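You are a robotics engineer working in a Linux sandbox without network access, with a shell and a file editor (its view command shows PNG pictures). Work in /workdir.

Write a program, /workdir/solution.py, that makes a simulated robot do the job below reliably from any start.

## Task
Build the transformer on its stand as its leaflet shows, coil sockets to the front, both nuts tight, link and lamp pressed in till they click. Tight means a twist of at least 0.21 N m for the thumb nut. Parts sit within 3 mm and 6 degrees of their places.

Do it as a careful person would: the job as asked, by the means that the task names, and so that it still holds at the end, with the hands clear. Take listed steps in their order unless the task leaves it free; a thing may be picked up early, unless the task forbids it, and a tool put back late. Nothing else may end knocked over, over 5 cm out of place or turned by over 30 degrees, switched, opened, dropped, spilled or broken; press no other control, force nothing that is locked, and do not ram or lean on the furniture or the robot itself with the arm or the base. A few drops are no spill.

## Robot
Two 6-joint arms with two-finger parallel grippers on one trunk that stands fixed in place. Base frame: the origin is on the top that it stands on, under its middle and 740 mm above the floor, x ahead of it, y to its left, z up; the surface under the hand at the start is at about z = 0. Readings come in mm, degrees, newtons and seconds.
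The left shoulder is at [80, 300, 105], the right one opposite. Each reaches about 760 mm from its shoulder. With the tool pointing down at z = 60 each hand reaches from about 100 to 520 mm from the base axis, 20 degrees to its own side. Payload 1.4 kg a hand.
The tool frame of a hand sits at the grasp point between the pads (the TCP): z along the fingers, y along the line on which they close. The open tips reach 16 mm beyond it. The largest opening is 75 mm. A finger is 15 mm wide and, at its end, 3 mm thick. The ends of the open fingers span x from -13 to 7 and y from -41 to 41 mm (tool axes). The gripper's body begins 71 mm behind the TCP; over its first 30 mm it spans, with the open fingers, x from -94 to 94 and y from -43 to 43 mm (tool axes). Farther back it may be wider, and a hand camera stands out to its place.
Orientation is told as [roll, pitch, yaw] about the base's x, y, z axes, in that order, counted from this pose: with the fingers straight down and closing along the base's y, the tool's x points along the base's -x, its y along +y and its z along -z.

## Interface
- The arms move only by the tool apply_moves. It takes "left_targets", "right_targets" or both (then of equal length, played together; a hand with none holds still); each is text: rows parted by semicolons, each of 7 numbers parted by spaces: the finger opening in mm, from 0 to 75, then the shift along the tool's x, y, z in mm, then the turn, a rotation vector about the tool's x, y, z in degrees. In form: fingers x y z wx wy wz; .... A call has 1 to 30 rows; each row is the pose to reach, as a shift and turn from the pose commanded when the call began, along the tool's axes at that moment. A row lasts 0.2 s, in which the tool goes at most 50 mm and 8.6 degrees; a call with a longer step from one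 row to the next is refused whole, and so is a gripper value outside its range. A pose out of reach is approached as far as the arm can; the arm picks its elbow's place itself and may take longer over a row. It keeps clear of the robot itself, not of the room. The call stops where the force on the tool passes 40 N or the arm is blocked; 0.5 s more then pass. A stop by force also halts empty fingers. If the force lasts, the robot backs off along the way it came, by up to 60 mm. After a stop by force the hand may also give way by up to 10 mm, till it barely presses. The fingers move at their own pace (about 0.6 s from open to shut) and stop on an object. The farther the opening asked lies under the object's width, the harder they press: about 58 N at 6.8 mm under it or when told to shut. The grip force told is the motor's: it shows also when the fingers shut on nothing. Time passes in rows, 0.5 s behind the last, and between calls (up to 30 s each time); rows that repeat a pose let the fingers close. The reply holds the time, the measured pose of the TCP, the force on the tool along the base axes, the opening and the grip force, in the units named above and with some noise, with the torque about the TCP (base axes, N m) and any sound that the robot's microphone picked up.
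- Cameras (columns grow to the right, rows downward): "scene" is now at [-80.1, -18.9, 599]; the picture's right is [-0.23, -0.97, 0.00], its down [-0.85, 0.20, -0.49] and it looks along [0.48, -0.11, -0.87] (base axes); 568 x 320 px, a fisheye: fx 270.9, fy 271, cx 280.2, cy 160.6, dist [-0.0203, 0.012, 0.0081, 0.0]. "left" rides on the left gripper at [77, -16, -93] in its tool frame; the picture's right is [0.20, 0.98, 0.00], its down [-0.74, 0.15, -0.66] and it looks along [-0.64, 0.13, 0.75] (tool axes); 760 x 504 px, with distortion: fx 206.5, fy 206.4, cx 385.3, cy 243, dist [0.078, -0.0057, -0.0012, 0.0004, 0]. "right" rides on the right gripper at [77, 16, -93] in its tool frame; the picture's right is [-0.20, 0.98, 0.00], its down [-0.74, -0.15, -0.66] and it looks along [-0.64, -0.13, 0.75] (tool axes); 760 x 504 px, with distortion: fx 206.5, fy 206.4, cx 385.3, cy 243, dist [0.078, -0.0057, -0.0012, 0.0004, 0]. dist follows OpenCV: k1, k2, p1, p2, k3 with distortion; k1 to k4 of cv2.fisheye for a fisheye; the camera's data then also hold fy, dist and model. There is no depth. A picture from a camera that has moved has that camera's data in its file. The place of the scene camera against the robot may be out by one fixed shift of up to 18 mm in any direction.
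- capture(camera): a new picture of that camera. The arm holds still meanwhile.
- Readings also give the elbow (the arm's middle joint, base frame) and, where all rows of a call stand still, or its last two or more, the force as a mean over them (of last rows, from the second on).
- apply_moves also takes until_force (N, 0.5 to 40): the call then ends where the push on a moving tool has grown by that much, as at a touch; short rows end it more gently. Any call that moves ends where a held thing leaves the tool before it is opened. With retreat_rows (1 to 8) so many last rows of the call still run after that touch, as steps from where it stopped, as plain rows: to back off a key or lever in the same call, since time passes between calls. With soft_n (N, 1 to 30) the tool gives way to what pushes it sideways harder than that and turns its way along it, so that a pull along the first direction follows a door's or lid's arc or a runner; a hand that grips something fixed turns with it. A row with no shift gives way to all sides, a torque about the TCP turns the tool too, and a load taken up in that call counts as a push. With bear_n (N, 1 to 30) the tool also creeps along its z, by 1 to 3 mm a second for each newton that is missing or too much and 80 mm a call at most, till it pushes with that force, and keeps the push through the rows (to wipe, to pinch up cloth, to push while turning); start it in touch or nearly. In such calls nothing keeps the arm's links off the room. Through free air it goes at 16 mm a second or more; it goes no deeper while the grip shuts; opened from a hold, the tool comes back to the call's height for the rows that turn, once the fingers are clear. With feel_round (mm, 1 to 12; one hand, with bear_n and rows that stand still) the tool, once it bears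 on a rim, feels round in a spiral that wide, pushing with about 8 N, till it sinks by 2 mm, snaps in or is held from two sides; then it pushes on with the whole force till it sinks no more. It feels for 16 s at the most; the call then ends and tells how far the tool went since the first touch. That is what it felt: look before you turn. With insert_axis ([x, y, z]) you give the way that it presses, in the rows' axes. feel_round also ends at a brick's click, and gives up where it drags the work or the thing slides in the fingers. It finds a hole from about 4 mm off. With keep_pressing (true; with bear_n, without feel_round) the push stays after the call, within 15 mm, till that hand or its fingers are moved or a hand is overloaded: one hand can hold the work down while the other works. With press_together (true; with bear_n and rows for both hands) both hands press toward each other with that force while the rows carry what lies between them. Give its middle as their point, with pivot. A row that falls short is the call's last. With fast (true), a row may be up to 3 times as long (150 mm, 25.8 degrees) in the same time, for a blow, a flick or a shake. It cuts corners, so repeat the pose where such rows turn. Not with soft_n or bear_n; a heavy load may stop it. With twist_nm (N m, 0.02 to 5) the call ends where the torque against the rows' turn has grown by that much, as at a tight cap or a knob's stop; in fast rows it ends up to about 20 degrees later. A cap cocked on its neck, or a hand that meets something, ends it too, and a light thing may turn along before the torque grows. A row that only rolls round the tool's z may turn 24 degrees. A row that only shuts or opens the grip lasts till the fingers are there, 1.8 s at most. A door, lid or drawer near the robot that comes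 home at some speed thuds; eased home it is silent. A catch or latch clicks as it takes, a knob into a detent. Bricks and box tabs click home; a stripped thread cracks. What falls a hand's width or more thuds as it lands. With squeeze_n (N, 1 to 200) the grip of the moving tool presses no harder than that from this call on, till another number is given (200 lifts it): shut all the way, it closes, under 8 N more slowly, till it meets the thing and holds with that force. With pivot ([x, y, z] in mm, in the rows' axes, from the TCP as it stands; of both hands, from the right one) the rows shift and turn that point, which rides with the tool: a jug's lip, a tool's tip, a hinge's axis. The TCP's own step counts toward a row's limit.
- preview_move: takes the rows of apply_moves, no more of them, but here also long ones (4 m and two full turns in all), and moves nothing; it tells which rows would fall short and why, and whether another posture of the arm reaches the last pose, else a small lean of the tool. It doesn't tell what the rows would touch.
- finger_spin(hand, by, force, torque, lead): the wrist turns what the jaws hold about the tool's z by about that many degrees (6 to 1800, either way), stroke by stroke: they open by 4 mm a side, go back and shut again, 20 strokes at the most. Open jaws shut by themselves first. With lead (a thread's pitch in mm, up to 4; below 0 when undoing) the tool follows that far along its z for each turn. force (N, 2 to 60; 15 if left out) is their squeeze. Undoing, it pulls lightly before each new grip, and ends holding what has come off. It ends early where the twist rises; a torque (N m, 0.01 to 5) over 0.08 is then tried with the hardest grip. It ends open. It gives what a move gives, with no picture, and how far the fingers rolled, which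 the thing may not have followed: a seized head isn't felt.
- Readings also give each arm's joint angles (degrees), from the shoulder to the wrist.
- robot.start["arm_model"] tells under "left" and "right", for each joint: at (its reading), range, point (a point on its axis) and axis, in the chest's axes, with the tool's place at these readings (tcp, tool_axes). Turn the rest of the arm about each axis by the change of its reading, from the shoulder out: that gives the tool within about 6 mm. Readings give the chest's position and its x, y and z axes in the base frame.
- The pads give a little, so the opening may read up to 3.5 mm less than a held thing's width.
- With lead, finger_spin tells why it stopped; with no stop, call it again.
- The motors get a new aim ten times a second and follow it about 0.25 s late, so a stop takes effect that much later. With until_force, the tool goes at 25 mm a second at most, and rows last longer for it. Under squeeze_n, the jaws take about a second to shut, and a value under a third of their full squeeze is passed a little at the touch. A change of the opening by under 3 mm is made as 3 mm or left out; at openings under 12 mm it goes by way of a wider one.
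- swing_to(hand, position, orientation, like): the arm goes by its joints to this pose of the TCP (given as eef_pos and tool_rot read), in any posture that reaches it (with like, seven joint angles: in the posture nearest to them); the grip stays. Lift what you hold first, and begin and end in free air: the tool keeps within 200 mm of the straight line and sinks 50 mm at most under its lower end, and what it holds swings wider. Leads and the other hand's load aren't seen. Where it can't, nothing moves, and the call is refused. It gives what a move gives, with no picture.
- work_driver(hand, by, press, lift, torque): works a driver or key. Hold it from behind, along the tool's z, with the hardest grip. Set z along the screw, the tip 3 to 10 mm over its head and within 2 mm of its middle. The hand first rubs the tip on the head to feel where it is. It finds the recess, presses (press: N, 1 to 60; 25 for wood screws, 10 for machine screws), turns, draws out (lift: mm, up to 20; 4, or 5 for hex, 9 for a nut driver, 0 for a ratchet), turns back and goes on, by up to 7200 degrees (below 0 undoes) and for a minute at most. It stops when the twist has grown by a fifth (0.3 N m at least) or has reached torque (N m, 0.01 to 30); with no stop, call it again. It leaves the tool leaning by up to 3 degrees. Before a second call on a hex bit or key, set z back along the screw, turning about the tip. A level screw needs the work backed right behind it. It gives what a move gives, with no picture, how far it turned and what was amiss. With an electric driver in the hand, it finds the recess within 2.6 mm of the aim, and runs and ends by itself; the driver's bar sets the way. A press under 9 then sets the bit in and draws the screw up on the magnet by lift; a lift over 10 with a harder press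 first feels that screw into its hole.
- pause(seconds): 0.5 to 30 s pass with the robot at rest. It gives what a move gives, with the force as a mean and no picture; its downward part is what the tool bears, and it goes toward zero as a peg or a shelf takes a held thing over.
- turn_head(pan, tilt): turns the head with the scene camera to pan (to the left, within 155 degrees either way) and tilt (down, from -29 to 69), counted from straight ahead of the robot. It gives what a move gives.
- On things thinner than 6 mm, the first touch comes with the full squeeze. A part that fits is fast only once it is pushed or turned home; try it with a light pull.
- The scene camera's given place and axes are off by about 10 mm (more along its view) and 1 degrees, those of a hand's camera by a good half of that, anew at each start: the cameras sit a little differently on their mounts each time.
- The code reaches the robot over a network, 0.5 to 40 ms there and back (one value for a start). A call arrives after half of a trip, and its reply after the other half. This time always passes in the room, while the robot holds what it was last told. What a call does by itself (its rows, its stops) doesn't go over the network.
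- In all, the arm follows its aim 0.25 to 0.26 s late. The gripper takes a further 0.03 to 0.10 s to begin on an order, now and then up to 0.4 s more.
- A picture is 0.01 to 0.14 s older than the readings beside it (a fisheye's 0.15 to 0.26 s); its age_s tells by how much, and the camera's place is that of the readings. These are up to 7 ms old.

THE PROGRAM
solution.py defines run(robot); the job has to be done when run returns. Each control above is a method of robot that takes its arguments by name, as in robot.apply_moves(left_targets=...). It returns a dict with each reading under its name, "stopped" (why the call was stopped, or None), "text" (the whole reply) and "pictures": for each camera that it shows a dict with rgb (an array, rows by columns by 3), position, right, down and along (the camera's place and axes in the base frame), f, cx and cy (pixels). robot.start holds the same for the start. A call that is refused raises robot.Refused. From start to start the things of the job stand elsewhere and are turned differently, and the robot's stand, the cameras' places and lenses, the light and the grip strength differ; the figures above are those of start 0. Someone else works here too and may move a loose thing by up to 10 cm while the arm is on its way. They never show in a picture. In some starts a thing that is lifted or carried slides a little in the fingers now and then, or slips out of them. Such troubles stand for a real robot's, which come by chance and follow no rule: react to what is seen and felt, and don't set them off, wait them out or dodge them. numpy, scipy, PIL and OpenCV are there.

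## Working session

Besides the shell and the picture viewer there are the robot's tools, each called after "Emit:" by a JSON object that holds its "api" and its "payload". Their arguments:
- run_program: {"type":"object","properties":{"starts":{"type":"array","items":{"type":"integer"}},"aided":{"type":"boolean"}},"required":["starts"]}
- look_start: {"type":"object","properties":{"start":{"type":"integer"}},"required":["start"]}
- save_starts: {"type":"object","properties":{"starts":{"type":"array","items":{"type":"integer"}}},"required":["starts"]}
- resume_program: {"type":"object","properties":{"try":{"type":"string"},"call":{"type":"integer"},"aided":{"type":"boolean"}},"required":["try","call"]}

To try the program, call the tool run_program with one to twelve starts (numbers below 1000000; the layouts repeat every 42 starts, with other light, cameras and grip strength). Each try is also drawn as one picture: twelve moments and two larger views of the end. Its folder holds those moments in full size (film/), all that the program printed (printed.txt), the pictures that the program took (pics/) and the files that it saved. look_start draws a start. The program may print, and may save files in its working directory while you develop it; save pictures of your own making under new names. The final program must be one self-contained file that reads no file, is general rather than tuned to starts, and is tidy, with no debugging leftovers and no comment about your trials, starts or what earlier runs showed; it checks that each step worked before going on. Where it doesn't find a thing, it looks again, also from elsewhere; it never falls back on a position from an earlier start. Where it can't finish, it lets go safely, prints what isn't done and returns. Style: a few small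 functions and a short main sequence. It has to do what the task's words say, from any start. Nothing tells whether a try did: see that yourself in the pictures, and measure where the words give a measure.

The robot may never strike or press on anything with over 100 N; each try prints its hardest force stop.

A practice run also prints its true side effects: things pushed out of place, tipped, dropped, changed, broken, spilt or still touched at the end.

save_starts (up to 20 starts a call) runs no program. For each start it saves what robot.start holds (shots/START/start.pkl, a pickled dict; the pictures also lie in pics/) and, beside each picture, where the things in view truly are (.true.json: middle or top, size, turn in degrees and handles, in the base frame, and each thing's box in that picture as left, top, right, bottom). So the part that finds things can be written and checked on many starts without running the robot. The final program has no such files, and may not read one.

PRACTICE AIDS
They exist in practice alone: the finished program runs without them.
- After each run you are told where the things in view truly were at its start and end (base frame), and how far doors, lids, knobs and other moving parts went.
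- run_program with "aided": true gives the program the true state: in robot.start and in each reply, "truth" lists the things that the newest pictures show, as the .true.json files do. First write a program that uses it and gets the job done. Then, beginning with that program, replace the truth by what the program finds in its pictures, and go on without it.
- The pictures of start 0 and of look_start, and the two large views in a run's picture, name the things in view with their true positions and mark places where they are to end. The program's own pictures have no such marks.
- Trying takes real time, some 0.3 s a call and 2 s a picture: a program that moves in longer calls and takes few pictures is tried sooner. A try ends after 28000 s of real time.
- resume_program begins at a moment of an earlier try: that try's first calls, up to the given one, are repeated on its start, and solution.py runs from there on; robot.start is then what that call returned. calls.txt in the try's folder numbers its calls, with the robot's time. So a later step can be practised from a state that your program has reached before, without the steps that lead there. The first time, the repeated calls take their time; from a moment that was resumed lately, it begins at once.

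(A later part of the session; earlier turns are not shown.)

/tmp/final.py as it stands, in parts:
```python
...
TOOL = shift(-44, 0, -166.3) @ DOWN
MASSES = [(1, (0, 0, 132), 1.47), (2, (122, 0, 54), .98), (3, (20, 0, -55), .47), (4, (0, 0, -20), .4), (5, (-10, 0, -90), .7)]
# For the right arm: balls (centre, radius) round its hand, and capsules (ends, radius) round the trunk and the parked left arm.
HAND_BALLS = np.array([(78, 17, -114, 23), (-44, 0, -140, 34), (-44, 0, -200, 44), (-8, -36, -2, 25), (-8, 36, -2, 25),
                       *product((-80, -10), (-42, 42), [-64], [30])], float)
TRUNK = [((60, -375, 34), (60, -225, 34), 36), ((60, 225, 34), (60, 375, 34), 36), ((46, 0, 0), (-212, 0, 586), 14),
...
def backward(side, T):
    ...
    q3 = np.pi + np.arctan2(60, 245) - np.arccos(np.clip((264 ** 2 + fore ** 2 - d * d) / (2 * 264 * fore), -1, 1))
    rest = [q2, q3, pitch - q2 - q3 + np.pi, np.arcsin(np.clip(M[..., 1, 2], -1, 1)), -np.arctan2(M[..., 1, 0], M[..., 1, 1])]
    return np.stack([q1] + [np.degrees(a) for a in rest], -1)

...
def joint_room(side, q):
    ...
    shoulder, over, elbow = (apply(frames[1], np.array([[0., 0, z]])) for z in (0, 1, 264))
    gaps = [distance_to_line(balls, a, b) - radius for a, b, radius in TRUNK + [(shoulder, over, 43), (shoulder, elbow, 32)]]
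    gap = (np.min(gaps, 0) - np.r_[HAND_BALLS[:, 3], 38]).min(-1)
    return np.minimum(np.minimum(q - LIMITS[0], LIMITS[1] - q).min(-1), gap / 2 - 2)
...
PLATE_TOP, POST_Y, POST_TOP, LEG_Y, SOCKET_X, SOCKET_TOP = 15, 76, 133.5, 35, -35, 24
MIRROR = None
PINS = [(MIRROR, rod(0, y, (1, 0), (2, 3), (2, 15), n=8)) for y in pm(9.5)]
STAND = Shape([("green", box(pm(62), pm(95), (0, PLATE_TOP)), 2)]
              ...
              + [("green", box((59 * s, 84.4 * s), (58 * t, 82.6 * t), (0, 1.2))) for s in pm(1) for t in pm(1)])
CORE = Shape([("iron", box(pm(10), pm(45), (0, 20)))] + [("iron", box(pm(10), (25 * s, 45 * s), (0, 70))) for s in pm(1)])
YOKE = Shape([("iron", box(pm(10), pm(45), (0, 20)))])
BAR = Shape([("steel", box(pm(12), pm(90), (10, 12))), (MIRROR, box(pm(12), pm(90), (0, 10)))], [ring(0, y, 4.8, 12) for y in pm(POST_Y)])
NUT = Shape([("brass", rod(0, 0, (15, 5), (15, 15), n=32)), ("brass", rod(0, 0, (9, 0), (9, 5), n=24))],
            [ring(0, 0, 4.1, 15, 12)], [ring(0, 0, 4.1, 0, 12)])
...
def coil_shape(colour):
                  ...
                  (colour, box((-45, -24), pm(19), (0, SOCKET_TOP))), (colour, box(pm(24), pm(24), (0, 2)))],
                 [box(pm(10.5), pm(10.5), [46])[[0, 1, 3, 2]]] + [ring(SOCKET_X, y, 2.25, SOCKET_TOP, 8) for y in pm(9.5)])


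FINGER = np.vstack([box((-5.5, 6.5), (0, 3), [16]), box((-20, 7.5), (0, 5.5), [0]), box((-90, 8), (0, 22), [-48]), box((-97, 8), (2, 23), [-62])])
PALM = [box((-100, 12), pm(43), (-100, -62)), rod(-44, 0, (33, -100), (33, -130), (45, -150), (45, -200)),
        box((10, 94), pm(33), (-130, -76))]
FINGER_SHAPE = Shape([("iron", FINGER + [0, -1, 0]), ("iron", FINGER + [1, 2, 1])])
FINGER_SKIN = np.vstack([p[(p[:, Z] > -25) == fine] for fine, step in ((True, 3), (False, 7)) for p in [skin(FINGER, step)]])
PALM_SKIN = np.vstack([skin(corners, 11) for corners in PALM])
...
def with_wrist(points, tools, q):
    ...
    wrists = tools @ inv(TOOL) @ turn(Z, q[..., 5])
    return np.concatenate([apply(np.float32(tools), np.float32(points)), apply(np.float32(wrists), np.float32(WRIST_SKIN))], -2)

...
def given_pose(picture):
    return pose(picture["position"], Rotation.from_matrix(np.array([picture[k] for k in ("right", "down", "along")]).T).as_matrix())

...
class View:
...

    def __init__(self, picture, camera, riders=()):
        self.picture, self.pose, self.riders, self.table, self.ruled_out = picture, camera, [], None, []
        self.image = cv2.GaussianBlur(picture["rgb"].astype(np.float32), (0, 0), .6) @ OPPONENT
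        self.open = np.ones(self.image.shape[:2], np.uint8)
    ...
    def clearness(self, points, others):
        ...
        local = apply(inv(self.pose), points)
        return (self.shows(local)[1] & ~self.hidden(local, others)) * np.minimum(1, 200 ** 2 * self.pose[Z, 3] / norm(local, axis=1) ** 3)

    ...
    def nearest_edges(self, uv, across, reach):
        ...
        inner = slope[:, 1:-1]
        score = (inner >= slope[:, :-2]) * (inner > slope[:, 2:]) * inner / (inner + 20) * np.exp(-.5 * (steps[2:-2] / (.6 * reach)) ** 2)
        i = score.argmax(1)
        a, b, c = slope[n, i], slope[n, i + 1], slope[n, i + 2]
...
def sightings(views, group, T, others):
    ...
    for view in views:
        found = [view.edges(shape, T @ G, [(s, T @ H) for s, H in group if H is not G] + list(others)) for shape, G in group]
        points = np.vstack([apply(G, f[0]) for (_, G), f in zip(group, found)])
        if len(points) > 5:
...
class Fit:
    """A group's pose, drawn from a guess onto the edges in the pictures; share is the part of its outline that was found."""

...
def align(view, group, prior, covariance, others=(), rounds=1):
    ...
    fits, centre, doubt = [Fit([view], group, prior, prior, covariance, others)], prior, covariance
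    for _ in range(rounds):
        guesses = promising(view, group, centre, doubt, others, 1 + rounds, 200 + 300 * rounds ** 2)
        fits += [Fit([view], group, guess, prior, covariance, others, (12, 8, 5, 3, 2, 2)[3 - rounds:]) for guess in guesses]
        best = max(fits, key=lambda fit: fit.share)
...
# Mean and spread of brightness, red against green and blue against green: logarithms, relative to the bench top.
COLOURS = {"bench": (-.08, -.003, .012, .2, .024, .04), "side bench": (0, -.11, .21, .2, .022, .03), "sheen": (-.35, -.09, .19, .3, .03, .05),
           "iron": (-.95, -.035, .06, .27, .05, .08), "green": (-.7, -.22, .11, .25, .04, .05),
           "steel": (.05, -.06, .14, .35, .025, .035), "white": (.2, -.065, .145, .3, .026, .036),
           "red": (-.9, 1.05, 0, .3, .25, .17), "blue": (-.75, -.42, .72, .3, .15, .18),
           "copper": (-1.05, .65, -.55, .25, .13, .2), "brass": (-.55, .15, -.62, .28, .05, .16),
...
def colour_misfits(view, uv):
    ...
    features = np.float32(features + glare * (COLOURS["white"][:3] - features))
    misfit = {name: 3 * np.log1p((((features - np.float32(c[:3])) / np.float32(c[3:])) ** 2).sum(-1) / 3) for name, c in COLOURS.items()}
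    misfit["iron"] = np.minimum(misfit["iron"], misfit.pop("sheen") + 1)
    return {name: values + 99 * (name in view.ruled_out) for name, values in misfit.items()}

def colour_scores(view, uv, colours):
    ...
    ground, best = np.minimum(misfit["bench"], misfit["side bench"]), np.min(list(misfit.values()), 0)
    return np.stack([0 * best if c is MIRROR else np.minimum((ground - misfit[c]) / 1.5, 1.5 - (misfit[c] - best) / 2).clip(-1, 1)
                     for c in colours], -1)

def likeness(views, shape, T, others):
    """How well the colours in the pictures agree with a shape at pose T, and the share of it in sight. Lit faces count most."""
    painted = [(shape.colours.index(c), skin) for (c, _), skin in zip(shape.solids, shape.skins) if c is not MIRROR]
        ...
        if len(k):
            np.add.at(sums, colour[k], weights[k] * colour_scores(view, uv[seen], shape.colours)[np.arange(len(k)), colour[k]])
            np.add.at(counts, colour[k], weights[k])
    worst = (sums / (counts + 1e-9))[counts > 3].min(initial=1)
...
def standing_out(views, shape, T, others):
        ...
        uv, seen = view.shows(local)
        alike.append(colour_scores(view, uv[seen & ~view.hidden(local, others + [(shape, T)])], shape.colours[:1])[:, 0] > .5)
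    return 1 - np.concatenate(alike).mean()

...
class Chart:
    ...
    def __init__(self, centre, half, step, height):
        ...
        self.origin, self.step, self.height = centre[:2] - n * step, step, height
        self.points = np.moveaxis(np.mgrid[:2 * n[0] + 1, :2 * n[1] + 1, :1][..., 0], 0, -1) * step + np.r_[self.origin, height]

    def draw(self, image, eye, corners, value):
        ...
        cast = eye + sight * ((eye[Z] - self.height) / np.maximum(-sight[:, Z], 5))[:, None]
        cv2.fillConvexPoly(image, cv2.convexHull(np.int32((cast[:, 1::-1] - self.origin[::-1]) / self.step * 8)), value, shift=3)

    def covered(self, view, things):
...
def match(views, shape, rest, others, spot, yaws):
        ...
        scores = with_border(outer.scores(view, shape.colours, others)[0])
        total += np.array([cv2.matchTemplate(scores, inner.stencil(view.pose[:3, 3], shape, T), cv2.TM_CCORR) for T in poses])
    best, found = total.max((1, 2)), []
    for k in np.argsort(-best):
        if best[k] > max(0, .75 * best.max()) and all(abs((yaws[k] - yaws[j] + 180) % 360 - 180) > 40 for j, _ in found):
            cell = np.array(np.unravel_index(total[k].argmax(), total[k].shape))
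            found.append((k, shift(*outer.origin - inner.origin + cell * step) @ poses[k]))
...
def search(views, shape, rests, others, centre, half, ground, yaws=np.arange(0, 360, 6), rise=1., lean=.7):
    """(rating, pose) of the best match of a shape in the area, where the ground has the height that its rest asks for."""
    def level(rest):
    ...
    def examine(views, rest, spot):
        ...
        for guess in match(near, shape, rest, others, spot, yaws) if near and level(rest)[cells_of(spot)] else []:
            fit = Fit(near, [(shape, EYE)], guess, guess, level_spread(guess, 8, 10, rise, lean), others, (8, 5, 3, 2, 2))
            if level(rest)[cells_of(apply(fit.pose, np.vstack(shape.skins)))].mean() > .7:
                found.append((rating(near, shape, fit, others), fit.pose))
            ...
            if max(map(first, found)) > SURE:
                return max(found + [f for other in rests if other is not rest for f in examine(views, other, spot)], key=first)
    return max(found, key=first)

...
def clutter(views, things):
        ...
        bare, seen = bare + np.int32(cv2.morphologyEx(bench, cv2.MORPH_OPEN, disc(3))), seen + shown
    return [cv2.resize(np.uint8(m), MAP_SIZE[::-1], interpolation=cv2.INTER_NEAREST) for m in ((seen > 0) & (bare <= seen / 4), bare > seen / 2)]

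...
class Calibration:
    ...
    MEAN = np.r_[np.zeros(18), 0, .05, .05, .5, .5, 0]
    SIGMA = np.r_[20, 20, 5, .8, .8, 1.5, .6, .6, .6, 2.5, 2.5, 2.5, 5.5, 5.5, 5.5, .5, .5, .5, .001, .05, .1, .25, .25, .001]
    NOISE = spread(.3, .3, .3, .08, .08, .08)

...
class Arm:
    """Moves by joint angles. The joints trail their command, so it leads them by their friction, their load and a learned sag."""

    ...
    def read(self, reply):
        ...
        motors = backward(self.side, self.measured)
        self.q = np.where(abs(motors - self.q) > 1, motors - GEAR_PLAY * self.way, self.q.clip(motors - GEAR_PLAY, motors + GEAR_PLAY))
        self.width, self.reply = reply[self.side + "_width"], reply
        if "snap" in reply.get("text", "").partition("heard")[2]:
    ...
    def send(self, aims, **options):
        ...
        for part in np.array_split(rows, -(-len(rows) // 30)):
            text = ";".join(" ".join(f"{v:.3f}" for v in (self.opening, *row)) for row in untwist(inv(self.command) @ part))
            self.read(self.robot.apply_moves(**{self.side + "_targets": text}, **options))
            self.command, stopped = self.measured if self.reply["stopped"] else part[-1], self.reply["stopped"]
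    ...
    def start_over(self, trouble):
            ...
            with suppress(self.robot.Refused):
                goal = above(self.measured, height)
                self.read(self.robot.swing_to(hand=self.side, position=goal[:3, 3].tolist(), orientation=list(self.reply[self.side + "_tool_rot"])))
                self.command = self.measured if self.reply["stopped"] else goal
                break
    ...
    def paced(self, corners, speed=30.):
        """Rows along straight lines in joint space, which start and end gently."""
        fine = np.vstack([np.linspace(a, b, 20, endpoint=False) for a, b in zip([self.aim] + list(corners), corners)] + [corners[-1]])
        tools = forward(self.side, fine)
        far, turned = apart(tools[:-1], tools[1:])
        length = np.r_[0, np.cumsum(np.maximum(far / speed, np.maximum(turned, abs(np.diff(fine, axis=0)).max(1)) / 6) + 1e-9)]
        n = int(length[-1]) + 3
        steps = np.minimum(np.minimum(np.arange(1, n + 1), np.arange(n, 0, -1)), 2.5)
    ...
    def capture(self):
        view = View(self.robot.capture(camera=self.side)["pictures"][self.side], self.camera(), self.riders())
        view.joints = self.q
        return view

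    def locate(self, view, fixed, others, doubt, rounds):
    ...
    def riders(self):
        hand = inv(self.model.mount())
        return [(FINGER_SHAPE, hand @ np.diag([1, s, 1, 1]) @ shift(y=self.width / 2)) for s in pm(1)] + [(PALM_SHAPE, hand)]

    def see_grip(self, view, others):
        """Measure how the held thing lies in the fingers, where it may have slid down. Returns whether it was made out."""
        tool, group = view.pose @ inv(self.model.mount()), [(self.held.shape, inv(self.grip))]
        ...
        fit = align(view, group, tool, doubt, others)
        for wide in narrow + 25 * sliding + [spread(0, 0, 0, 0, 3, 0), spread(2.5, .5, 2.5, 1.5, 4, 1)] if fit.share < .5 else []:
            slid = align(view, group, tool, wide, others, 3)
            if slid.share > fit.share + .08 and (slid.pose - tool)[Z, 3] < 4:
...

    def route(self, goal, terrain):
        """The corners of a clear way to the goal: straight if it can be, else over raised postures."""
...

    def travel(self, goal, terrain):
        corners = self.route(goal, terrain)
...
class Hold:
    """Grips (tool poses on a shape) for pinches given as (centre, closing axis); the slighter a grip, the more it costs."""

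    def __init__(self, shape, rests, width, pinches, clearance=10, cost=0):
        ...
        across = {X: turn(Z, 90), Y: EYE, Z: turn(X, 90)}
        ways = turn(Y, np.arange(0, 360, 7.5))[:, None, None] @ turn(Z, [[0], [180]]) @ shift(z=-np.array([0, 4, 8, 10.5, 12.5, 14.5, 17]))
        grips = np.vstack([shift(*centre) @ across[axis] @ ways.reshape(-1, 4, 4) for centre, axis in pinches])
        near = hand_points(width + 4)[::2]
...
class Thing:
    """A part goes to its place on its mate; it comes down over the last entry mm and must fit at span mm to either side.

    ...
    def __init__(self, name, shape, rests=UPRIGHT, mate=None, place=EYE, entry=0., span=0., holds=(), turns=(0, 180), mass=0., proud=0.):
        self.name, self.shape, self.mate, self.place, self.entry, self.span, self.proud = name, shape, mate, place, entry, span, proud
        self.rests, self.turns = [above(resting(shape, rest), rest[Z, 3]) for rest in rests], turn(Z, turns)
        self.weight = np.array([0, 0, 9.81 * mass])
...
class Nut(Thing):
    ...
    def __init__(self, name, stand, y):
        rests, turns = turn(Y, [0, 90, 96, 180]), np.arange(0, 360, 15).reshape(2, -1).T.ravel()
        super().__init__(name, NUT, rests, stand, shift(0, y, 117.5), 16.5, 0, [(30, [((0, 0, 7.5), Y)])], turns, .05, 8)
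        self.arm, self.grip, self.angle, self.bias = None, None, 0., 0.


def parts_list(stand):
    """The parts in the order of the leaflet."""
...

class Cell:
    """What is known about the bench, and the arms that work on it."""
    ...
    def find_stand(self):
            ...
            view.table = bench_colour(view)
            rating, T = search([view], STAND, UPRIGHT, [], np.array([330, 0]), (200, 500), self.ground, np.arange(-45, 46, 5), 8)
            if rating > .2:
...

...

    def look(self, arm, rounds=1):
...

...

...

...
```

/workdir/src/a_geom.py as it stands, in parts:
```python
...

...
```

```bash
cd /workdir && rm -rf dev/old/pre_tidy && cp -r src dev/old/pre_tidy && cat > /tmp/e.py <<'E'
exec(open('/workdir/dev/ed.py').read())
f='a_geom'
sub(f,'''MASSES = [(1, (0, 0, 132), 1.47), (2, (122, 0, 54), .98), (3, (20, 0, -55), .47), (4, (0, 0, -20), .4), (5, (-10, 0, -90), .7)]
# For the right arm: balls (centre, radius) round its hand, and capsules (ends, radius) round the trunk and the parked left arm.
''','''MASSES = [(1, (0, 0, 132), 1.47), (2, (122, 0, 54), .98), (3, (20, 0, -55), .47),
          (4, (0, 0, -20), .4), (5, (-10, 0, -90), .7)]
# Balls (centre, radius) round the right hand, and capsules (ends, radius) round the trunk and the parked left arm.
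''')
sub(f,'''    rest = [q2, q3, pitch - q2 - q3 + np.pi, np.arcsin(np.clip(M[..., 1, 2], -1, 1)), -np.arctan2(M[..., 1, 0], M[..., 1, 1])]
    return np.stack([q1] + [np.degrees(a) for a in rest], -1)''','''    q5, q6 = np.arcsin(np.clip(M[..., 1, 2], -1, 1)), -np.arctan2(M[..., 1, 0], M[..., 1, 1])
    return np.stack([q1, *np.degrees([q2, q3, pitch - q2 - q3 + np.pi, q5, q6])], -1)''')
sub(f,'''    gaps = [distance_to_line(balls, a, b) - radius for a, b, radius in TRUNK + [(shoulder, over, 43), (shoulder, elbow, 32)]]
''','''    capsules = TRUNK + [(shoulder, over, 43), (shoulder, elbow, 32)]
    gaps = [distance_to_line(balls, a, b) - radius for a, b, radius in capsules]
''')
f='b_shapes'
sub(f,'''(0, 20)))] + [("iron", box(pm(10), (25''','''(0, 20)))]
             + [("iron", box(pm(10), (25''')
sub(f,'''(0, 10)))], [ring(0, y, 4.8''','''(0, 10)))],
            [ring(0, y, 4.8''')
sub(f,'''[[0, 1, 3, 2]]] + [ring''','''[[0, 1, 3, 2]]]
                 + [ring''')
sub(f,'''(0, 5.5), [0]), box((-90''','''(0, 5.5), [0]),
                    box((-90''')
sub(f,'''FINGER_SKIN = np.vstack([p[(p[:, Z] > -25) == fine] for fine, step in ((True, 3), (False, 7)) for p in [skin(FINGER, step)]])''',
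'''FINGER_SKIN = np.array([p for p in skin(FINGER, 3) if p[Z] > -25] + [p for p in skin(FINGER, 7) if p[Z] <= -25])''')
sub(f,'''    return np.concatenate([apply(np.float32(tools), np.float32(points)), apply(np.float32(wrists), np.float32(WRIST_SKIN))], -2)''',
'''    return np.concatenate([apply(np.float32(T), np.float32(p)) for T, p in ((tools, points), (wrists, WRIST_SKIN))], -2)''')
sub(f,'''MIRROR = None
''','''MIRROR = None  # the colour of a face that only shows its surroundings
''')
f='c_view'
sub(f,'''    return pose(picture["position"], Rotation.from_matrix(np.array([picture[k] for k in ("right", "down", "along")]).T).as_matrix())''',
'''    axes = np.transpose([picture[axis] for axis in ("right", "down", "along")])
    return pose(picture["position"], Rotation.from_matrix(axes).as_matrix())''')
sub(f,'''    def __init__(self, picture, camera, riders=()):
        self.picture, self.pose, self.riders, self.table, self.ruled_out = picture, camera, [], None, []
''','''    def __init__(self, picture, camera, riders=(), joints=None):
        self.picture, self.pose, self.joints, self.riders = picture, camera, joints, []
        self.table, self.ruled_out, self.located, self.grip_seen = None, [], False, False
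''')
sub(f,'''        return (self.shows(local)[1] & ~self.hidden(local, others)) * np.minimum(1, 200 ** 2 * self.pose[Z, 3] / norm(local, axis=1) ** 3)''',
'''        nearness = np.minimum(1, 200 ** 2 * self.pose[Z, 3] / norm(local, axis=1) ** 3)
        return nearness * (self.shows(local)[1] & ~self.hidden(local, others))''')
sub(f,'''        score = (inner >= slope[:, :-2]) * (inner > slope[:, 2:]) * inner / (inner + 20) * np.exp(-.5 * (steps[2:-2] / (.6 * reach)) ** 2)
''','''        peak = (inner >= slope[:, :-2]) & (inner > slope[:, 2:])
        score = peak * inner / (inner + 20) * np.exp(-.5 * (steps[2:-2] / (.6 * reach)) ** 2)
''')
sub(f,'''+ list(others)) for shape, G in group]''','''+ list(others))
                 for shape, G in group]''')
sub(f,'''A group's pose, drawn from a guess onto the edges in the pictures; share is the part of its outline that was found.''','''A group's pose, drawn from a guess onto the edges in the pictures, and the share of its outline that was found.''')
sub(f,'''        fits += [Fit([view], group, guess, prior, covariance, others, (12, 8, 5, 3, 2, 2)[3 - rounds:]) for guess in guesses]''',
'''        fits += [Fit([view], group, guess, prior, covariance, others, reaches) for guess in guesses]''')
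sub(f,'''    for _ in range(rounds):
        guesses''','''    reaches = (12, 8, 5, 3, 2, 2)[3 - rounds:]
    for _ in range(rounds):
        guesses''')
f='d_find'
sub(f,'''(0, -.11, .21, .2, .022, .03), "sheen": (-.35, -.09, .19, .3, .03, .05),
           "iron": (-.95, -.035, .06, .27, .05, .08), "green": (-.7, -.22, .11, .25, .04, .05),
''','''(0, -.11, .21, .2, .022, .03),
           "sheen": (-.35, -.09, .19, .3, .03, .05), "iron": (-.95, -.035, .06, .27, .05, .08),
           "green": (-.7, -.22, .11, .25, .04, .05),
''')
sub(f,'''    misfit = {name: 3 * np.log1p((((features - np.float32(c[:3])) / np.float32(c[3:])) ** 2).sum(-1) / 3) for name, c in COLOURS.items()}
''','''    misfit = {name: 3 * np.log1p((((features - np.float32(c[:3])) / np.float32(c[3:])) ** 2).sum(-1) / 3)
              for name, c in COLOURS.items()}
''')
sub(f,'''    return np.stack([0 * best if c is MIRROR else np.minimum((ground - misfit[c]) / 1.5, 1.5 - (misfit[c] - best) / 2).clip(-1, 1)
                     for c in colours], -1)''','''    scores = [0 * best if c is MIRROR else np.minimum((ground - misfit[c]) / 1.5, 1.5 - (misfit[c] - best) / 2)
              for c in colours]
    return np.stack(scores, -1).clip(-1, 1)''')
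sub(f,'''How well the colours in the pictures agree with a shape at pose T, and the share of it in sight. Lit faces count most.''','''How well the pictures' colours agree with a shape at pose T, and its share in sight. Lit faces count most.''')
sub(f,'''            np.add.at(sums, colour[k], weights[k] * colour_scores(view, uv[seen], shape.colours)[np.arange(len(k)), colour[k]])
''','''            scores = colour_scores(view, uv[seen], shape.colours)[np.arange(len(k)), colour[k]]
            np.add.at(sums, colour[k], weights[k] * scores)
''')
sub(f,'''        alike.append(colour_scores(view, uv[seen & ~view.hidden(local, others + [(shape, T)])], shape.colours[:1])[:, 0] > .5)
''','''        seen &= ~view.hidden(local, others + [(shape, T)])
        alike.append(colour_scores(view, uv[seen], shape.colours[:1])[:, 0] > .5)
''')
sub(f,'''        self.points = np.moveaxis(np.mgrid[:2 * n[0] + 1, :2 * n[1] + 1, :1][..., 0], 0, -1) * step + np.r_[self.origin, height]
''','''        cells = np.moveaxis(np.mgrid[:2 * n[0] + 1, :2 * n[1] + 1, :1][..., 0], 0, -1)
        self.points = cells * step + np.r_[self.origin, height]
''')
sub(f,'''        cv2.fillConvexPoly(image, cv2.convexHull(np.int32((cast[:, 1::-1] - self.origin[::-1]) / self.step * 8)), value, shift=3)
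''','''        outline = cv2.convexHull(np.int32((cast[:, 1::-1] - self.origin[::-1]) / self.step * 8))
        cv2.fillConvexPoly(image, outline, value, shift=3)
''')
sub(f,'''        total += np.array([cv2.matchTemplate(scores, inner.stencil(view.pose[:3, 3], shape, T), cv2.TM_CCORR) for T in poses])
''','''        stencils = (inner.stencil(view.pose[:3, 3], shape, T) for T in poses)
        total += np.array([cv2.matchTemplate(scores, stencil, cv2.TM_CCORR) for stencil in stencils])
''')
sub(f,'''        if best[k] > max(0, .75 * best.max()) and all(abs((yaws[k] - yaws[j] + 180) % 360 - 180) > 40 for j, _ in found):
''','''        distinct = all(abs((yaws[k] - yaws[j] + 180) % 360 - 180) > 40 for j, _ in found)
        if distinct and best[k] > max(0, .75 * best.max()):
''')
sub(f,'''(rating, pose) of the best match of a shape in the area, where the ground has the height that its rest asks for.''','''(rating, pose) of a shape's best match in the area, where the ground has the height that its rest asks for.''')
sub(f,'''            fit = Fit(near, [(shape, EYE)], guess, guess, level_spread(guess, 8, 10, rise, lean), others, (8, 5, 3, 2, 2))
''','''            doubt = level_spread(guess, 8, 10, rise, lean)
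            fit = Fit(near, [(shape, EYE)], guess, guess, doubt, others, (8, 5, 3, 2, 2))
''')
sub(f,'''                return max(found + [f for other in rests if other is not rest for f in examine(views, other, spot)], key=first)
''','''                rivals = [rival for other in rests if other is not rest for rival in examine(views, other, spot)]
                return max(found + rivals, key=first)
''')
f='e_terrain'
sub(f,'''    return [cv2.resize(np.uint8(m), MAP_SIZE[::-1], interpolation=cv2.INTER_NEAREST) for m in ((seen > 0) & (bare <= seen / 4), bare > seen / 2)]''',
'''    maps = (seen > 0) & (bare <= seen / 4), bare > seen / 2
    return [cv2.resize(np.uint8(m), MAP_SIZE[::-1], interpolation=cv2.INTER_NEAREST) for m in maps]''')
f='f_arm'
sub(f,'''2.5, 2.5, 2.5, 5.5, 5.5, 5.5,''','''2.5, 2.5, 2.5,
                  5.5, 5.5, 5.5,''')
sub(f,'''Moves by joint angles. The joints trail their command, so it leads them by their friction, their load and a learned sag.''','''Moves by joint angles. The joints trail their command, so it leads them by friction, load and a learned sag.''')
sub(f,'''        self.q = np.where(abs(motors - self.q) > 1, motors - GEAR_PLAY * self.way, self.q.clip(motors - GEAR_PLAY, motors + GEAR_PLAY))
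''','''        dragged = self.q.clip(motors - GEAR_PLAY, motors + GEAR_PLAY)
        self.q = np.where(abs(motors - self.q) > 1, motors - GEAR_PLAY * self.way, dragged)
''')
sub(f,'''            text = ";".join(" ".join(f"{v:.3f}" for v in (self.opening, *row)) for row in untwist(inv(self.command) @ part))
''','''            steps = untwist(inv(self.command) @ part)
            text = ";".join(" ".join(f"{v:.3f}" for v in (self.opening, *step)) for step in steps)
''')
sub(f,'''                goal = above(self.measured, height)
                self.read(self.robot.swing_to(hand=self.side, position=goal[:3, 3].tolist(), orientation=list(self.reply[self.side + "_tool_rot"])))
''','''                goal, angles = above(self.measured, height), list(self.reply[self.side + "_tool_rot"])
                self.read(self.robot.swing_to(hand=self.side, position=goal[:3, 3].tolist(), orientation=angles))
''')
sub(f,'''        fine = np.vstack([np.linspace(a, b, 20, endpoint=False) for a, b in zip([self.aim] + list(corners), corners)] + [corners[-1]])
''','''        legs = [np.linspace(a, b, 20, endpoint=False) for a, b in zip([self.aim, *corners], corners)]
        fine = np.vstack([*legs, corners[-1]])
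''')
sub(f,'''        length = np.r_[0, np.cumsum(np.maximum(far / speed, np.maximum(turned, abs(np.diff(fine, axis=0)).max(1)) / 6) + 1e-9)]
''','''        turned = np.maximum(turned, abs(np.diff(fine, axis=0)).max(1))
        length = np.r_[0, np.cumsum(np.maximum(far / speed, turned / 6) + 1e-9)]
''')
sub(f,'''        view = View(self.robot.capture(camera=self.side)["pictures"][self.side], self.camera(), self.riders())
        view.joints = self.q
        return view
''','''        return View(self.robot.capture(camera=self.side)["pictures"][self.side], self.camera(), self.riders(), self.q)
''')
sub(f,'''        return [(FINGER_SHAPE, hand @ np.diag([1, s, 1, 1]) @ shift(y=self.width / 2)) for s in pm(1)] + [(PALM_SHAPE, hand)]
''','''        fingers = [(FINGER_SHAPE, hand @ np.diag([1, s, 1, 1]) @ shift(y=self.width / 2)) for s in pm(1)]
        return fingers + [(PALM_SHAPE, hand)]
''')
sub(f,'''Measure how the held thing lies in the fingers, where it may have slid down. Returns whether it was made out.''','''Measure how the held thing lies in the fingers, where it may have slid. Returns whether it was made out.''')
sub(f,'''        for wide in narrow + 25 * sliding + [spread(0, 0, 0, 0, 3, 0), spread(2.5, .5, 2.5, 1.5, 4, 1)] if fit.share < .5 else []:
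''','''        wider = narrow + 25 * sliding + [spread(0, 0, 0, 0, 3, 0), spread(2.5, .5, 2.5, 1.5, 4, 1)]
        for wide in wider if fit.share < .5 else []:
''')
between(f,'''    def route(self''','''    def travel(self''','''    def detours(self, goal, count):
        """Random ways to the goal over raised postures, each as its corners."""
        for _ in range(count):
            rise = RNG.uniform(0, 90, 2) * RNG.integers(2, size=2)
            ends = self.model.joints(above(self.model.tool(np.array([self.aim, goal])), rise))
            lift = RNG.normal([0, -1, 0, 0, 0, 0], [.2, .3, .5, .5, .1, .1], (2, 6)) * RNG.uniform(0, 35, (2, 1))
            between = np.linspace(*ends, 101)[[RNG.integers(30), -1 - RNG.integers(30)]]
            if joint_room(self.side, ends).min() > min(1.5, joint_room(self.side, self.aim) - .2):
                yield [ends[0], *np.clip(between + lift, LIMITS[0] + 6, LIMITS[1] - 6), ends[1], goal]

    def hazard(self, corners, body, terrain):
        """How near a way passes to the obstacles and the joints' stops. It may begin in touch with them."""
        q = self.paced(corners, 9.)
        points, room = with_wrist(body, self.model.tool(q), q), joint_room(self.side, q)
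        penalty = terrain.penalty(points) + 3 * (points[..., Z].min(1) < 50) + 5 * (room < 5) + 1000 * (room < 1)
        penalty[np.cumprod(penalty >= 1000) > 0] = 100
        return penalty.sum() + 1e4 * (penalty.max() >= 1000)

    def route(self, goal, terrain):
        """The corners of a clear way to the goal: straight if it can be, else over raised postures."""
        body, routes, best = self.body()[::2], [[goal]], (np.inf, None)
        for count in (60, 200, 400):
            routes += self.detours(goal, count)
            lengths = [abs(np.diff([self.aim] + corners, axis=0)).max(1).sum() / 8 for corners in routes]
            for length, corners in sorted(zip(lengths, routes), key=first):
                if length < best[0]:
                    best = min(best, (length + self.hazard(corners, body, terrain), corners), key=first)
            if best[0] < 1e4:
                return best[1]
        raise Failed(f"the {self.side} arm has no clear way")

''')
f='g_things'
sub(f,'''Grips (tool poses on a shape) for pinches given as (centre, closing axis); the slighter a grip, the more it costs.''','''Grips (tool poses on a shape) for pinches given as (centre, closing axis); slight grips cost more.''')
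sub(f,'''        ways = turn(Y, np.arange(0, 360, 7.5))[:, None, None] @ turn(Z, [[0], [180]]) @ shift(z=-np.array([0, 4, 8, 10.5, 12.5, 14.5, 17]))
''','''        depths = shift(z=-np.array([0, 4, 8, 10.5, 12.5, 14.5, 17]))
        ways = turn(Y, np.arange(0, 360, 7.5))[:, None, None] @ turn(Z, [[0], [180]]) @ depths
''')
between(f,'''    """A part goes to its place''','''        self.rests, self.turns''','''    """A part goes to its place on its mate. It comes down over the last entry mm and must fit span mm to either side.

    It stands proud by so many mm till it is screwed or pressed home. Its rests are the attitudes in which it can be
    found, the usual one first. It looks the same after each of its turns.
    """

    def __init__(self, name, shape, rests=UPRIGHT, mate=None, place=EYE, holds=(), turns=(0, 180),
                 entry=0., span=0., proud=0., mass=0.):
        self.name, self.shape, self.mate, self.place = name, shape, mate, place
        self.entry, self.span, self.proud = entry, span, proud
''')
sub(f,'''        super().__init__(name, NUT, rests, stand, shift(0, y, 117.5), 16.5, 0, [(30, [((0, 0, 7.5), Y)])], turns, .05, 8)
''','''        holds = [(30, [((0, 0, 7.5), Y)])]
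        super().__init__(name, NUT, rests, stand, shift(0, y, 117.5), holds, turns, entry=16.5, proud=8, mass=.05)
''')
between(f,'''def parts_list''',None,'''def coil(colour, core, y):
    rests, holds = UPRIGHT + ON_END + ON_FACE[:1] + UPSIDE_DOWN, [(48, [((0, 0, 42), X), ((0, 0, 42), Y)])]
    return Thing(colour + " coil", coil_shape(colour), rests, core, shift(0, y, 20), holds, [0], entry=50, span=14, mass=.22)


def plug(name, shape, rests, mate, pins, height, upright_hold):
    """A plug is held by its ends, at that height over its pins' tips, or else from its top to its foot."""
    holds = [(30, [((0, 0, height), Y)]), (30, [((0, 0, height), Y)], 6, 15), (*upright_hold, 8, 15)]
    return Thing(name, shape, rests, mate, shift(SOCKET_X, 0, SOCKET_TOP - pins), holds, entry=pins, span=9.5, proud=4)


def parts_list(stand):
    """The parts in the order of the leaflet."""
    core = Thing("core", CORE, UPRIGHT + ON_FACE[:1], stand, shift(z=15.5),
                 [(20, [((0, LEG_Y, 60), Y), ((0, 0, 10), X)])], entry=5.5, span=30, mass=.55)
    red, blue = coil("red", core, LEG_Y), coil("blue", core, -LEG_Y)
    yoke = Thing("yoke", YOKE, UPRIGHT, stand, shift(z=85.5), [(20, [((0, 0, 10), X)])], span=20, mass=.27)
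    bar = Thing("clamp bar", BAR, UPRIGHT, stand, shift(z=105.5), [(24, [((0, y, 6), X) for y in (0, 30, 55)])],
                entry=28.5, span=POST_Y, mass=.13)
    nuts = Nut("left nut", stand, POST_Y), Nut("right nut", stand, -POST_Y)
    link = plug("link", LINK, ON_FACE[:1] + [shift(z=5.5)] + ON_END[:1], red, 15, 26,
                (21, [((5, y, 25.5), Z) for y in (-10, -4, -2, 0, 2, 4, 10)]))
    lamp = plug("lamp", LAMP, ON_FACE[:1] + ON_END[:1], blue, 13.2, 22.5,
                (18.3, [((6, y, 22.35), Z) for y in (-13, -10, 10, 13)]))
    return [core, red, blue, yoke, bar, *nuts, link, lamp]
''')
sub(f,'def coil(','def make_coil('); sub(f,'def plug(','def make_plug(')
sub(f,'red, blue = coil("red", core, LEG_Y), coil("blue", core, -LEG_Y)','red, blue = make_coil("red", core, LEG_Y), make_coil("blue", core, -LEG_Y)')
sub(f,'''link = plug("link", LINK, ON_FACE[:1] + [shift(z=5.5)] + ON_END[:1], red, 15, 26,
                (21''','''link = make_plug("link", LINK, ON_FACE[:1] + [shift(z=5.5)] + ON_END[:1], red, 15, 26,
                     (21''')
sub(f,'''lamp = plug("lamp", LAMP, ON_FACE[:1] + ON_END[:1], blue, 13.2, 22.5,
                (18''','''lamp = make_plug("lamp", LAMP, ON_FACE[:1] + ON_END[:1], blue, 13.2, 22.5,
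                     (18''')
sub(f,'''rests, core, shift(0, y, 20), holds, [0], entry=50''','''rests, core, shift(0, y, 20), holds, [0],
                 entry=50''')
f='h_cell'
sub(f,'''            rating, T = search([view], STAND, UPRIGHT, [], np.array([330, 0]), (200, 500), self.ground, np.arange(-45, 46, 5), 8)
''','''            rating, T = search([view], STAND, UPRIGHT, [], *WITHIN_REACH, self.ground, np.arange(-45, 46, 5), 8)
''')
sub(f,'''class Cell:''','''WITHIN_REACH = np.array([330, 0]), (200, 500)


class Cell:''')
sub(f,'''for t in self.things if t.pose is not None and t not in left_out and t.seated in seated]''','''for t in self.things
                if t.pose is not None and t not in left_out and t.seated in seated]''')
sub(f,'''        return Terrain(np.maximum(self.ground, floor), self.known(*left_out, *due) + [(t.shape, t.target()) for t in due], self.litter)
''','''        things = self.known(*left_out, *due) + [(t.shape, t.target()) for t in due]
        return Terrain(np.maximum(self.ground, floor), things, self.litter)
''')
sub(f,'''        fit = align(view, [(shape, EYE)], thing.pose, level_spread(thing.pose, slide, slide, slide / 3, 25 / shape.reach), others)
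''','''        doubt = level_spread(thing.pose, slide, slide, slide / 3, 25 / shape.reach)
        fit = align(view, [(shape, EYE)], thing.pose, doubt, others)
''')
sub(f,'''        keep = np.flatnonzero((joint_room(arm.side, q) > 6) & (abs(tools[:, Z, 3] - lowest - 55) < 55) & (tools[:, X, 3] > 110))[:500]
''','''        over_bench = (abs(tools[:, Z, 3] - lowest - 55) < 55) & (tools[:, X, 3] > 110)
        keep = np.flatnonzero(over_bench & (joint_room(arm.side, q) > 6))[:500]
''')
sub(f,'''Search the pictures for a thing, and take more of them while it isn't clearly seen. Returns whether it was found.''','''Search the pictures for a thing, and take more while it isn't clearly seen. Returns whether it was found.''')
sub(f,'''                unseen = np.prod([1 - .8 * view.clearness(cells, self.known()) for view in views] + [np.ones(len(cells))], 0)
                views.append(self.peek(cells, unseen ** 2))
''','''                unseen = np.prod([1 - .8 * view.clearness(cells, self.known()) for view in views], 0)
                views.append(self.peek(cells, unseen ** 2))
''')
sub(f,'''            thing.seated = max(norm(off[:2]) / (2.6 if thing.entry else 1.7), abs(off[Z]) / 3, norm(off[3:]) / 3.5) < 1 + thing.proud / 2
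''','''            allowed = np.array([2.6 if thing.entry else 1.7, 3, 3.5]) * (1 + thing.proud / 2)
            thing.seated = all([norm(off[:2]), abs(off[Z]), norm(off[3:])] < allowed)
''')
sub(f,'''        bases = {"left": EYE, "right": EYE, **{side: arm.model.base(arm.model.numbers) for side, arm in self.arms.items()}}
''','''        bases = dict.fromkeys(SHOULDER, EYE) | {side: a.model.base(a.model.numbers) for side, a in self.arms.items()}
''')
f='i_plan'
sub(f,'''Cost of following a thing through each series of poses (rows) in each grip (columns), for the given points of the hand.''','''Cost of following a thing through each series of poses (rows) in each grip (columns), given the hand's points.''')
between(f,'''def plan(cell''',None,'''def pickups(arm, hold, poses, terrain):
    """For each grip: the least cost of taking a thing up, and with which lean and as which of its like poses."""
    cost = np.vstack([effort(arm, hold.hand, lifted(poses), hold.grips @ lean, terrain) + hold.costs + 20 * (k > 0)
                      for k, lean in enumerate(LEANS)])
    lean, turned = np.divmod(cost.argmin(0), len(poses))
    return arm, hold, cost.min(0), LEANS[lean], poses[turned]


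def plan(cell, thing, terrain, direct=True):
    """The best way to pick a thing up, for its place or else for a spot where it can be given a new grip."""
    plans, thing.last_seen = [], thing.pose
    picks = [pickups(arm, hold, thing.pose @ thing.turns, terrain) for arm in cell.arms.values() for hold in thing.holds]
    for arm, hold, cost, leans, poses in picks if direct else []:
        put = arrival(arm, thing, hold, hold.grips, terrain)
        total = cost + put.min(0)
        k = total.argmin()
        last = thing.turns[put[:, k].argmin()]
        plans.append(Plan(total[k], arm, hold, last @ hold.grips[k], leans[k], poses[k] @ inv(last), True))
    if not any(p.cost < EASY for p in plans):
        spots = free_spots(cell, thing)
        rest = np.minimum(onward(cell, thing, spots), 500)
        for arm, hold, cost, leans, poses in picks:
            cost, grips = via(arm, hold, spots, cost, terrain)
            k = grips[(cost + rest).argmin()]
            plans.append(Plan((cost + rest).min(), arm, hold, hold.grips[k], leans[k], poses[k], False))
    best = min(plans, key=first)
    note("plan", thing.name, best.cost.round(), best.arm.side, thing.holds.index(best.hold), best.grip[:3, 1:].T.ravel(), untwist(best.lean)[3], best.direct)
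    return best
''')
sub(f,'''    picks = [pickups(arm, hold, thing.pose @ thing.turns, terrain) for arm in cell.arms.values() for hold in thing.holds]
''','''    picks = [pickups(*way, thing.pose @ thing.turns, terrain) for way in product(cell.arms.values(), thing.holds)]
''')
f='j_skills'
sub(f,'''Go down till rest mm over the goal, circling with a light push wherever it sticks. Returns whether it got there.''','''Go down till rest mm over the goal, circling with a light push where it sticks. Returns whether it got there.''')
sub(f,'''arm.grip[None], terrain)[:, 0] + 200 * gap for gap in (2.5, 8, 16)], 0)''','''arm.grip[None], terrain)[:, 0] + 200 * gap
                   for gap in (2.5, 8, 16)], 0)''')
sub(f,'''    costs = {arm: effort(arm, hand_points(opening), lifted(plug.target()[None]), grips, terrain, 24)[0] + (yaws / 8) ** 2
             for arm in cell.arms.values()}
''','''    hand, stages = hand_points(opening), lifted(plug.target()[None])
    costs = {arm: effort(arm, hand, stages, grips, terrain, 24)[0] + (yaws / 8) ** 2 for arm in cell.arms.values()}
''')
f='k_nuts'
sub(f,'''    stages = np.array([above(nut.target(), height) @ turn(Z, -angle) for height in (0, nut.proud, 28) for angle in (0, STROKE / 2, STROKE)])
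    efforts = {arm: effort(arm, hold.hand, stages[:7] @ nut.turns[:, None], grips, terrain) + costs for arm in cell.arms.values()}
''','''    moments = [*product((0, nut.proud), (0, STROKE / 2, STROKE)), (28, 0)]
    stages = [above(nut.target(), height) @ turn(Z, -angle) for height, angle in moments] @ nut.turns[:, None]
    efforts = {arm: effort(arm, hold.hand, stages, grips, terrain) + costs for arm in cell.arms.values()}
''')
sub(f,'''Turn the hand about the post till it is so many degrees clockwise of its grip. Returns the twist that it feels.''','''Turn the hand about the post till it is so many degrees clockwise of its grip. Returns the twist it feels.''')
f='m_main'
sub(f,'''After a mishap: note what was dropped and where it happened, free the fingers of whatever isn't carried, and go up.''','''After a mishap: note what was dropped and where, free the fingers of whatever isn't carried, and go up.''')
sub(f,'''        arm.aim, arm.way, arm.sag, arm.load = arm.q, np.zeros(6), np.zeros(6), arm.held.weight if arm.held else np.zeros(3)
''','''        arm.aim, arm.way, arm.sag = arm.q, np.zeros(6), np.zeros(6)
        arm.load = arm.held.weight if arm.held else np.zeros(3)
''')
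sub(f,'''        except (Failed, cell.robot.Refused) as mishap:''','''        except (Failed, ValueError, cv2.error, cell.robot.Refused) as mishap:''')
sub(f,'''            note("mishap", str(mishap)); checkpoint(cell, "mishap")
''','''            note("mishap", str(mishap), "" if isinstance(mishap, Failed) else traceback.format_exc()); checkpoint(cell, "mishap")
''')
E
python /tmp/e.py; awk 'length>120 && $1 !~ /^note/ {print FILENAME":"FNR": "$0}' src/[a-y]_*.py; python dev/final.py /tmp/final.py; python dev/unused.py /tmp/final.py
```

```text
src/c_view.py:115:     """A group's pose, drawn from a guess onto the edges in the pictures, and the share of its outline that was found."""
1850 lines; long: 0
{'SIGMA', 'MARGINS', '_', 'MEAN', 'NOISE'}
undefined set()
attrs never read set()
```

```bash
cd /workdir && cat > /tmp/e.py <<'E'
exec(open('/workdir/dev/ed.py').read())
sub('c_view',"and the share of its outline that was found.","and the share of its outline found there.")
sub('a_geom','''    """A step did not work out."""
''','''    """A step did not work out."""


MISHAPS = Failed, ValueError, cv2.error
''')
f='m_main'
sub(f,'except (Failed, ValueError, cv2.error, cell.robot.Refused) as','except (*MISHAPS, cell.robot.Refused) as')
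between(f,'def build(',None,'''def build(cell, to_do):
    """The steps of the leaflet. Each is struck off the list when it is done."""
    core, red, blue, yoke, bar, left_nut, right_nut, link, lamp = cell.parts
    get_bearings(cell)
    checkpoint(cell, "survey")
    for part in bar, link, lamp:
        persist(bring_within_reach, cell, part)
    for part in core, red, blue, yoke, bar, left_nut, right_nut:
        persist(assemble, cell, part)
        to_do.remove(part.name)
        checkpoint(cell, part.name.split()[0])
    clamp(cell, [right_nut, left_nut])
    to_do.remove("tightening")
    checkpoint(cell, "tight")
    for part in link, lamp:
        persist(assemble, cell, part)
        to_do.remove(part.name)
        checkpoint(cell, part.name)


def run(robot):
    cell = Cell(robot)
    to_do = [part.name for part in cell.parts] + ["tightening"]
    try:
        build(cell, to_do)
        print("The transformer is built.")
    except (*MISHAPS, robot.Refused) as reason:
        print(f"Giving up: {reason}. Not done: {', '.join(to_do)}.")
    with suppress(Failed):
        persist(withdraw, cell, tries=3)
''')
E
python /tmp/e.py
cat > dev/x1.py <<'E'
real_run, real_init, real_checkpoint = run, Cell.__init__, checkpoint
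def _init(self, robot): real_init(self, robot); CELL.append(self)
Cell.__init__ = _init
def checkpoint(cell, label):
    cell.done = getattr(cell, "done", []) + [label]
    if label == "survey": report(cell)
    real_checkpoint(cell, label)
def report(cell):
    tr = [truth_pose(x) for x in cell.robot.start.get("truth", []) + cell.robot.seen]; S = cell.stand.pose
    if not tr: return
    ys = np.array([-70, -120, -170, -270]); W = S @ inv(shift(335.5 if S[0, 3] > 305 else 285.5, ys[abs(ys - S[1, 3]).argmin()]))
    out = []
    for t in cell.things[1:]:
        d = [norm((apply(W @ p[1], t.shape.middle[None]) - apply(t.pose, t.shape.middle[None]))) for p in tr if p and p[0] in t.name.split() and t.pose is not None]
        f = [l for l in LOG if l[0] == "find" and l[1] == t.name]
        if len(f) > 2 or not d or min(d) > 4: out.append(f"{t.name.split()[0]} {f[-1][2]}x{len(f)}" + (" BAD" if not d or min(d) > 4 else ""))
    print(", ".join(out))
def body(robot, cell):
    if not cell:
        robot.seen = []; cap = robot._r.capture
        def capture(**k):
            robot.n += 1; r = cap(**k); robot.seen += r.get("truth", []); return r
        robot.capture = capture
        return real_run(robot)
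    if "mishap" in open("/workdir/dev/resume.txt").read(): recover(cell)
    if not cell.parts[0].seated:
        for thing in cell.parts[4:5] + cell.parts[7:]: persist(bring_within_reach, cell, thing)
    done = [d.split()[0] for d in cell.done]
    for thing in cell.parts:
        if thing.name == "link" and "tight" not in done and not hasattr(cell, "tight"):
            clamp(cell, cell.parts[6:4:-1]); checkpoint(cell, "tight")
        if thing.name.split()[0] in done: continue
        persist(assemble, cell, thing); checkpoint(cell, thing.name.split()[0])
    persist(withdraw, cell)
    print("DONE")
def run(robot): session(robot, body)
E
export OMP_NUM_THREADS=1 OPENBLAS_NUM_THREADS=1
cat > dev/a3.py <<'E'
import sys
s=open('/workdir/dev/lib.py').read().replace('/workdir/src/[a-y]_*.py',sys.argv[1]+'/[a-y]_*.py'); exec(s)
for run,label,k in (('029_start31','survey',0),('029_start31','survey',1),('029_start31','tight',7),('029_start31','tight',8),('029_start31','clamp',5)):
    RNG=np.random.default_rng(1); cell=cell_of(run,label); t=cell.parts[k]
    p=plan(cell,t,cell.terrain(t)); print(t.name,round(p.cost,3),p.arm.side,p.grip[:3,3],p.pose[:3,:2].ravel(),p.direct)
    q=p.arm.model.joints(above(p.pose@p.grip,LIFT)); print(np.array(p.arm.route(q,cell.terrain())).sum(0))
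choose_turning_grip(cell,t); print(t.grip[:3].ravel())
L=log_of('029_start31'); V=[view_of(l) for l in L if l[0]=='look'][:14]; cell=cell_of('029_start31','survey')
for t in cell.parts[::2]:
    r=search(V,t.shape,t.rests[:1],cell.known(t),*cell.area(),cell.ground*0); print(t.name,round(r[0],4),r[1][:3,3])
E
python dev/a3.py /workdir/dev/old/pre_tidy > /tmp/o1 & python dev/a3.py /workdir/src > /tmp/o2; wait; diff /tmp/o1 /tmp/o2; cat /tmp/o2; dev/mk.sh dev/x1.py
```

```text
core 24.436 right [-2.83 35.   62.83] [ 0.07 -1.    1.    0.07  0.   -0.  ] True
[195.27 127.67 379.32 225.7  -81.21 -81.86]
red coil 28.585 right [ 0.  0. 42.] [-0.83 -0.55  0.55 -0.83  0.01 -0.  ] False
[ 22.88 -17.65 128.35  71.5    0.21  54.79]
link 25.47 right [-10.25   0.    36.25] [ 1.   -0.05  0.05  1.    0.    0.  ] True
[ 17.01  -6.23 128.59  15.19  10.55   8.89]
lamp 40.67 right [-15.71   0.    29.01] [ 0.    0.96  0.   -0.29 -1.    0.  ] True
[-24.12  23.3   96.91  64.85 -21.58  80.41]
left nut 6.804 left [-3.38  3.38 19.05] [ 0.95 -0.31  0.31  0.95  0.    0.  ] True
[ 10.82  37.12 379.95 285.05   7.22 -18.7 ]
[-0.93  0.26  0.25 -4.25  0.25  0.97 -0.07  1.14 -0.26  0.   -0.97 24.92]
core 0.5329 [284.9  177.41  -1.39]
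blue coil 0.6831 [190.67  -9.78   0.11]
clamp bar 0.5634 [489.15 -87.63  -0.59]
right nut 0.783 [ 309.54 -212.69   -0.21]
lamp 0.358 [ 438.23 -339.19    6.99]
```

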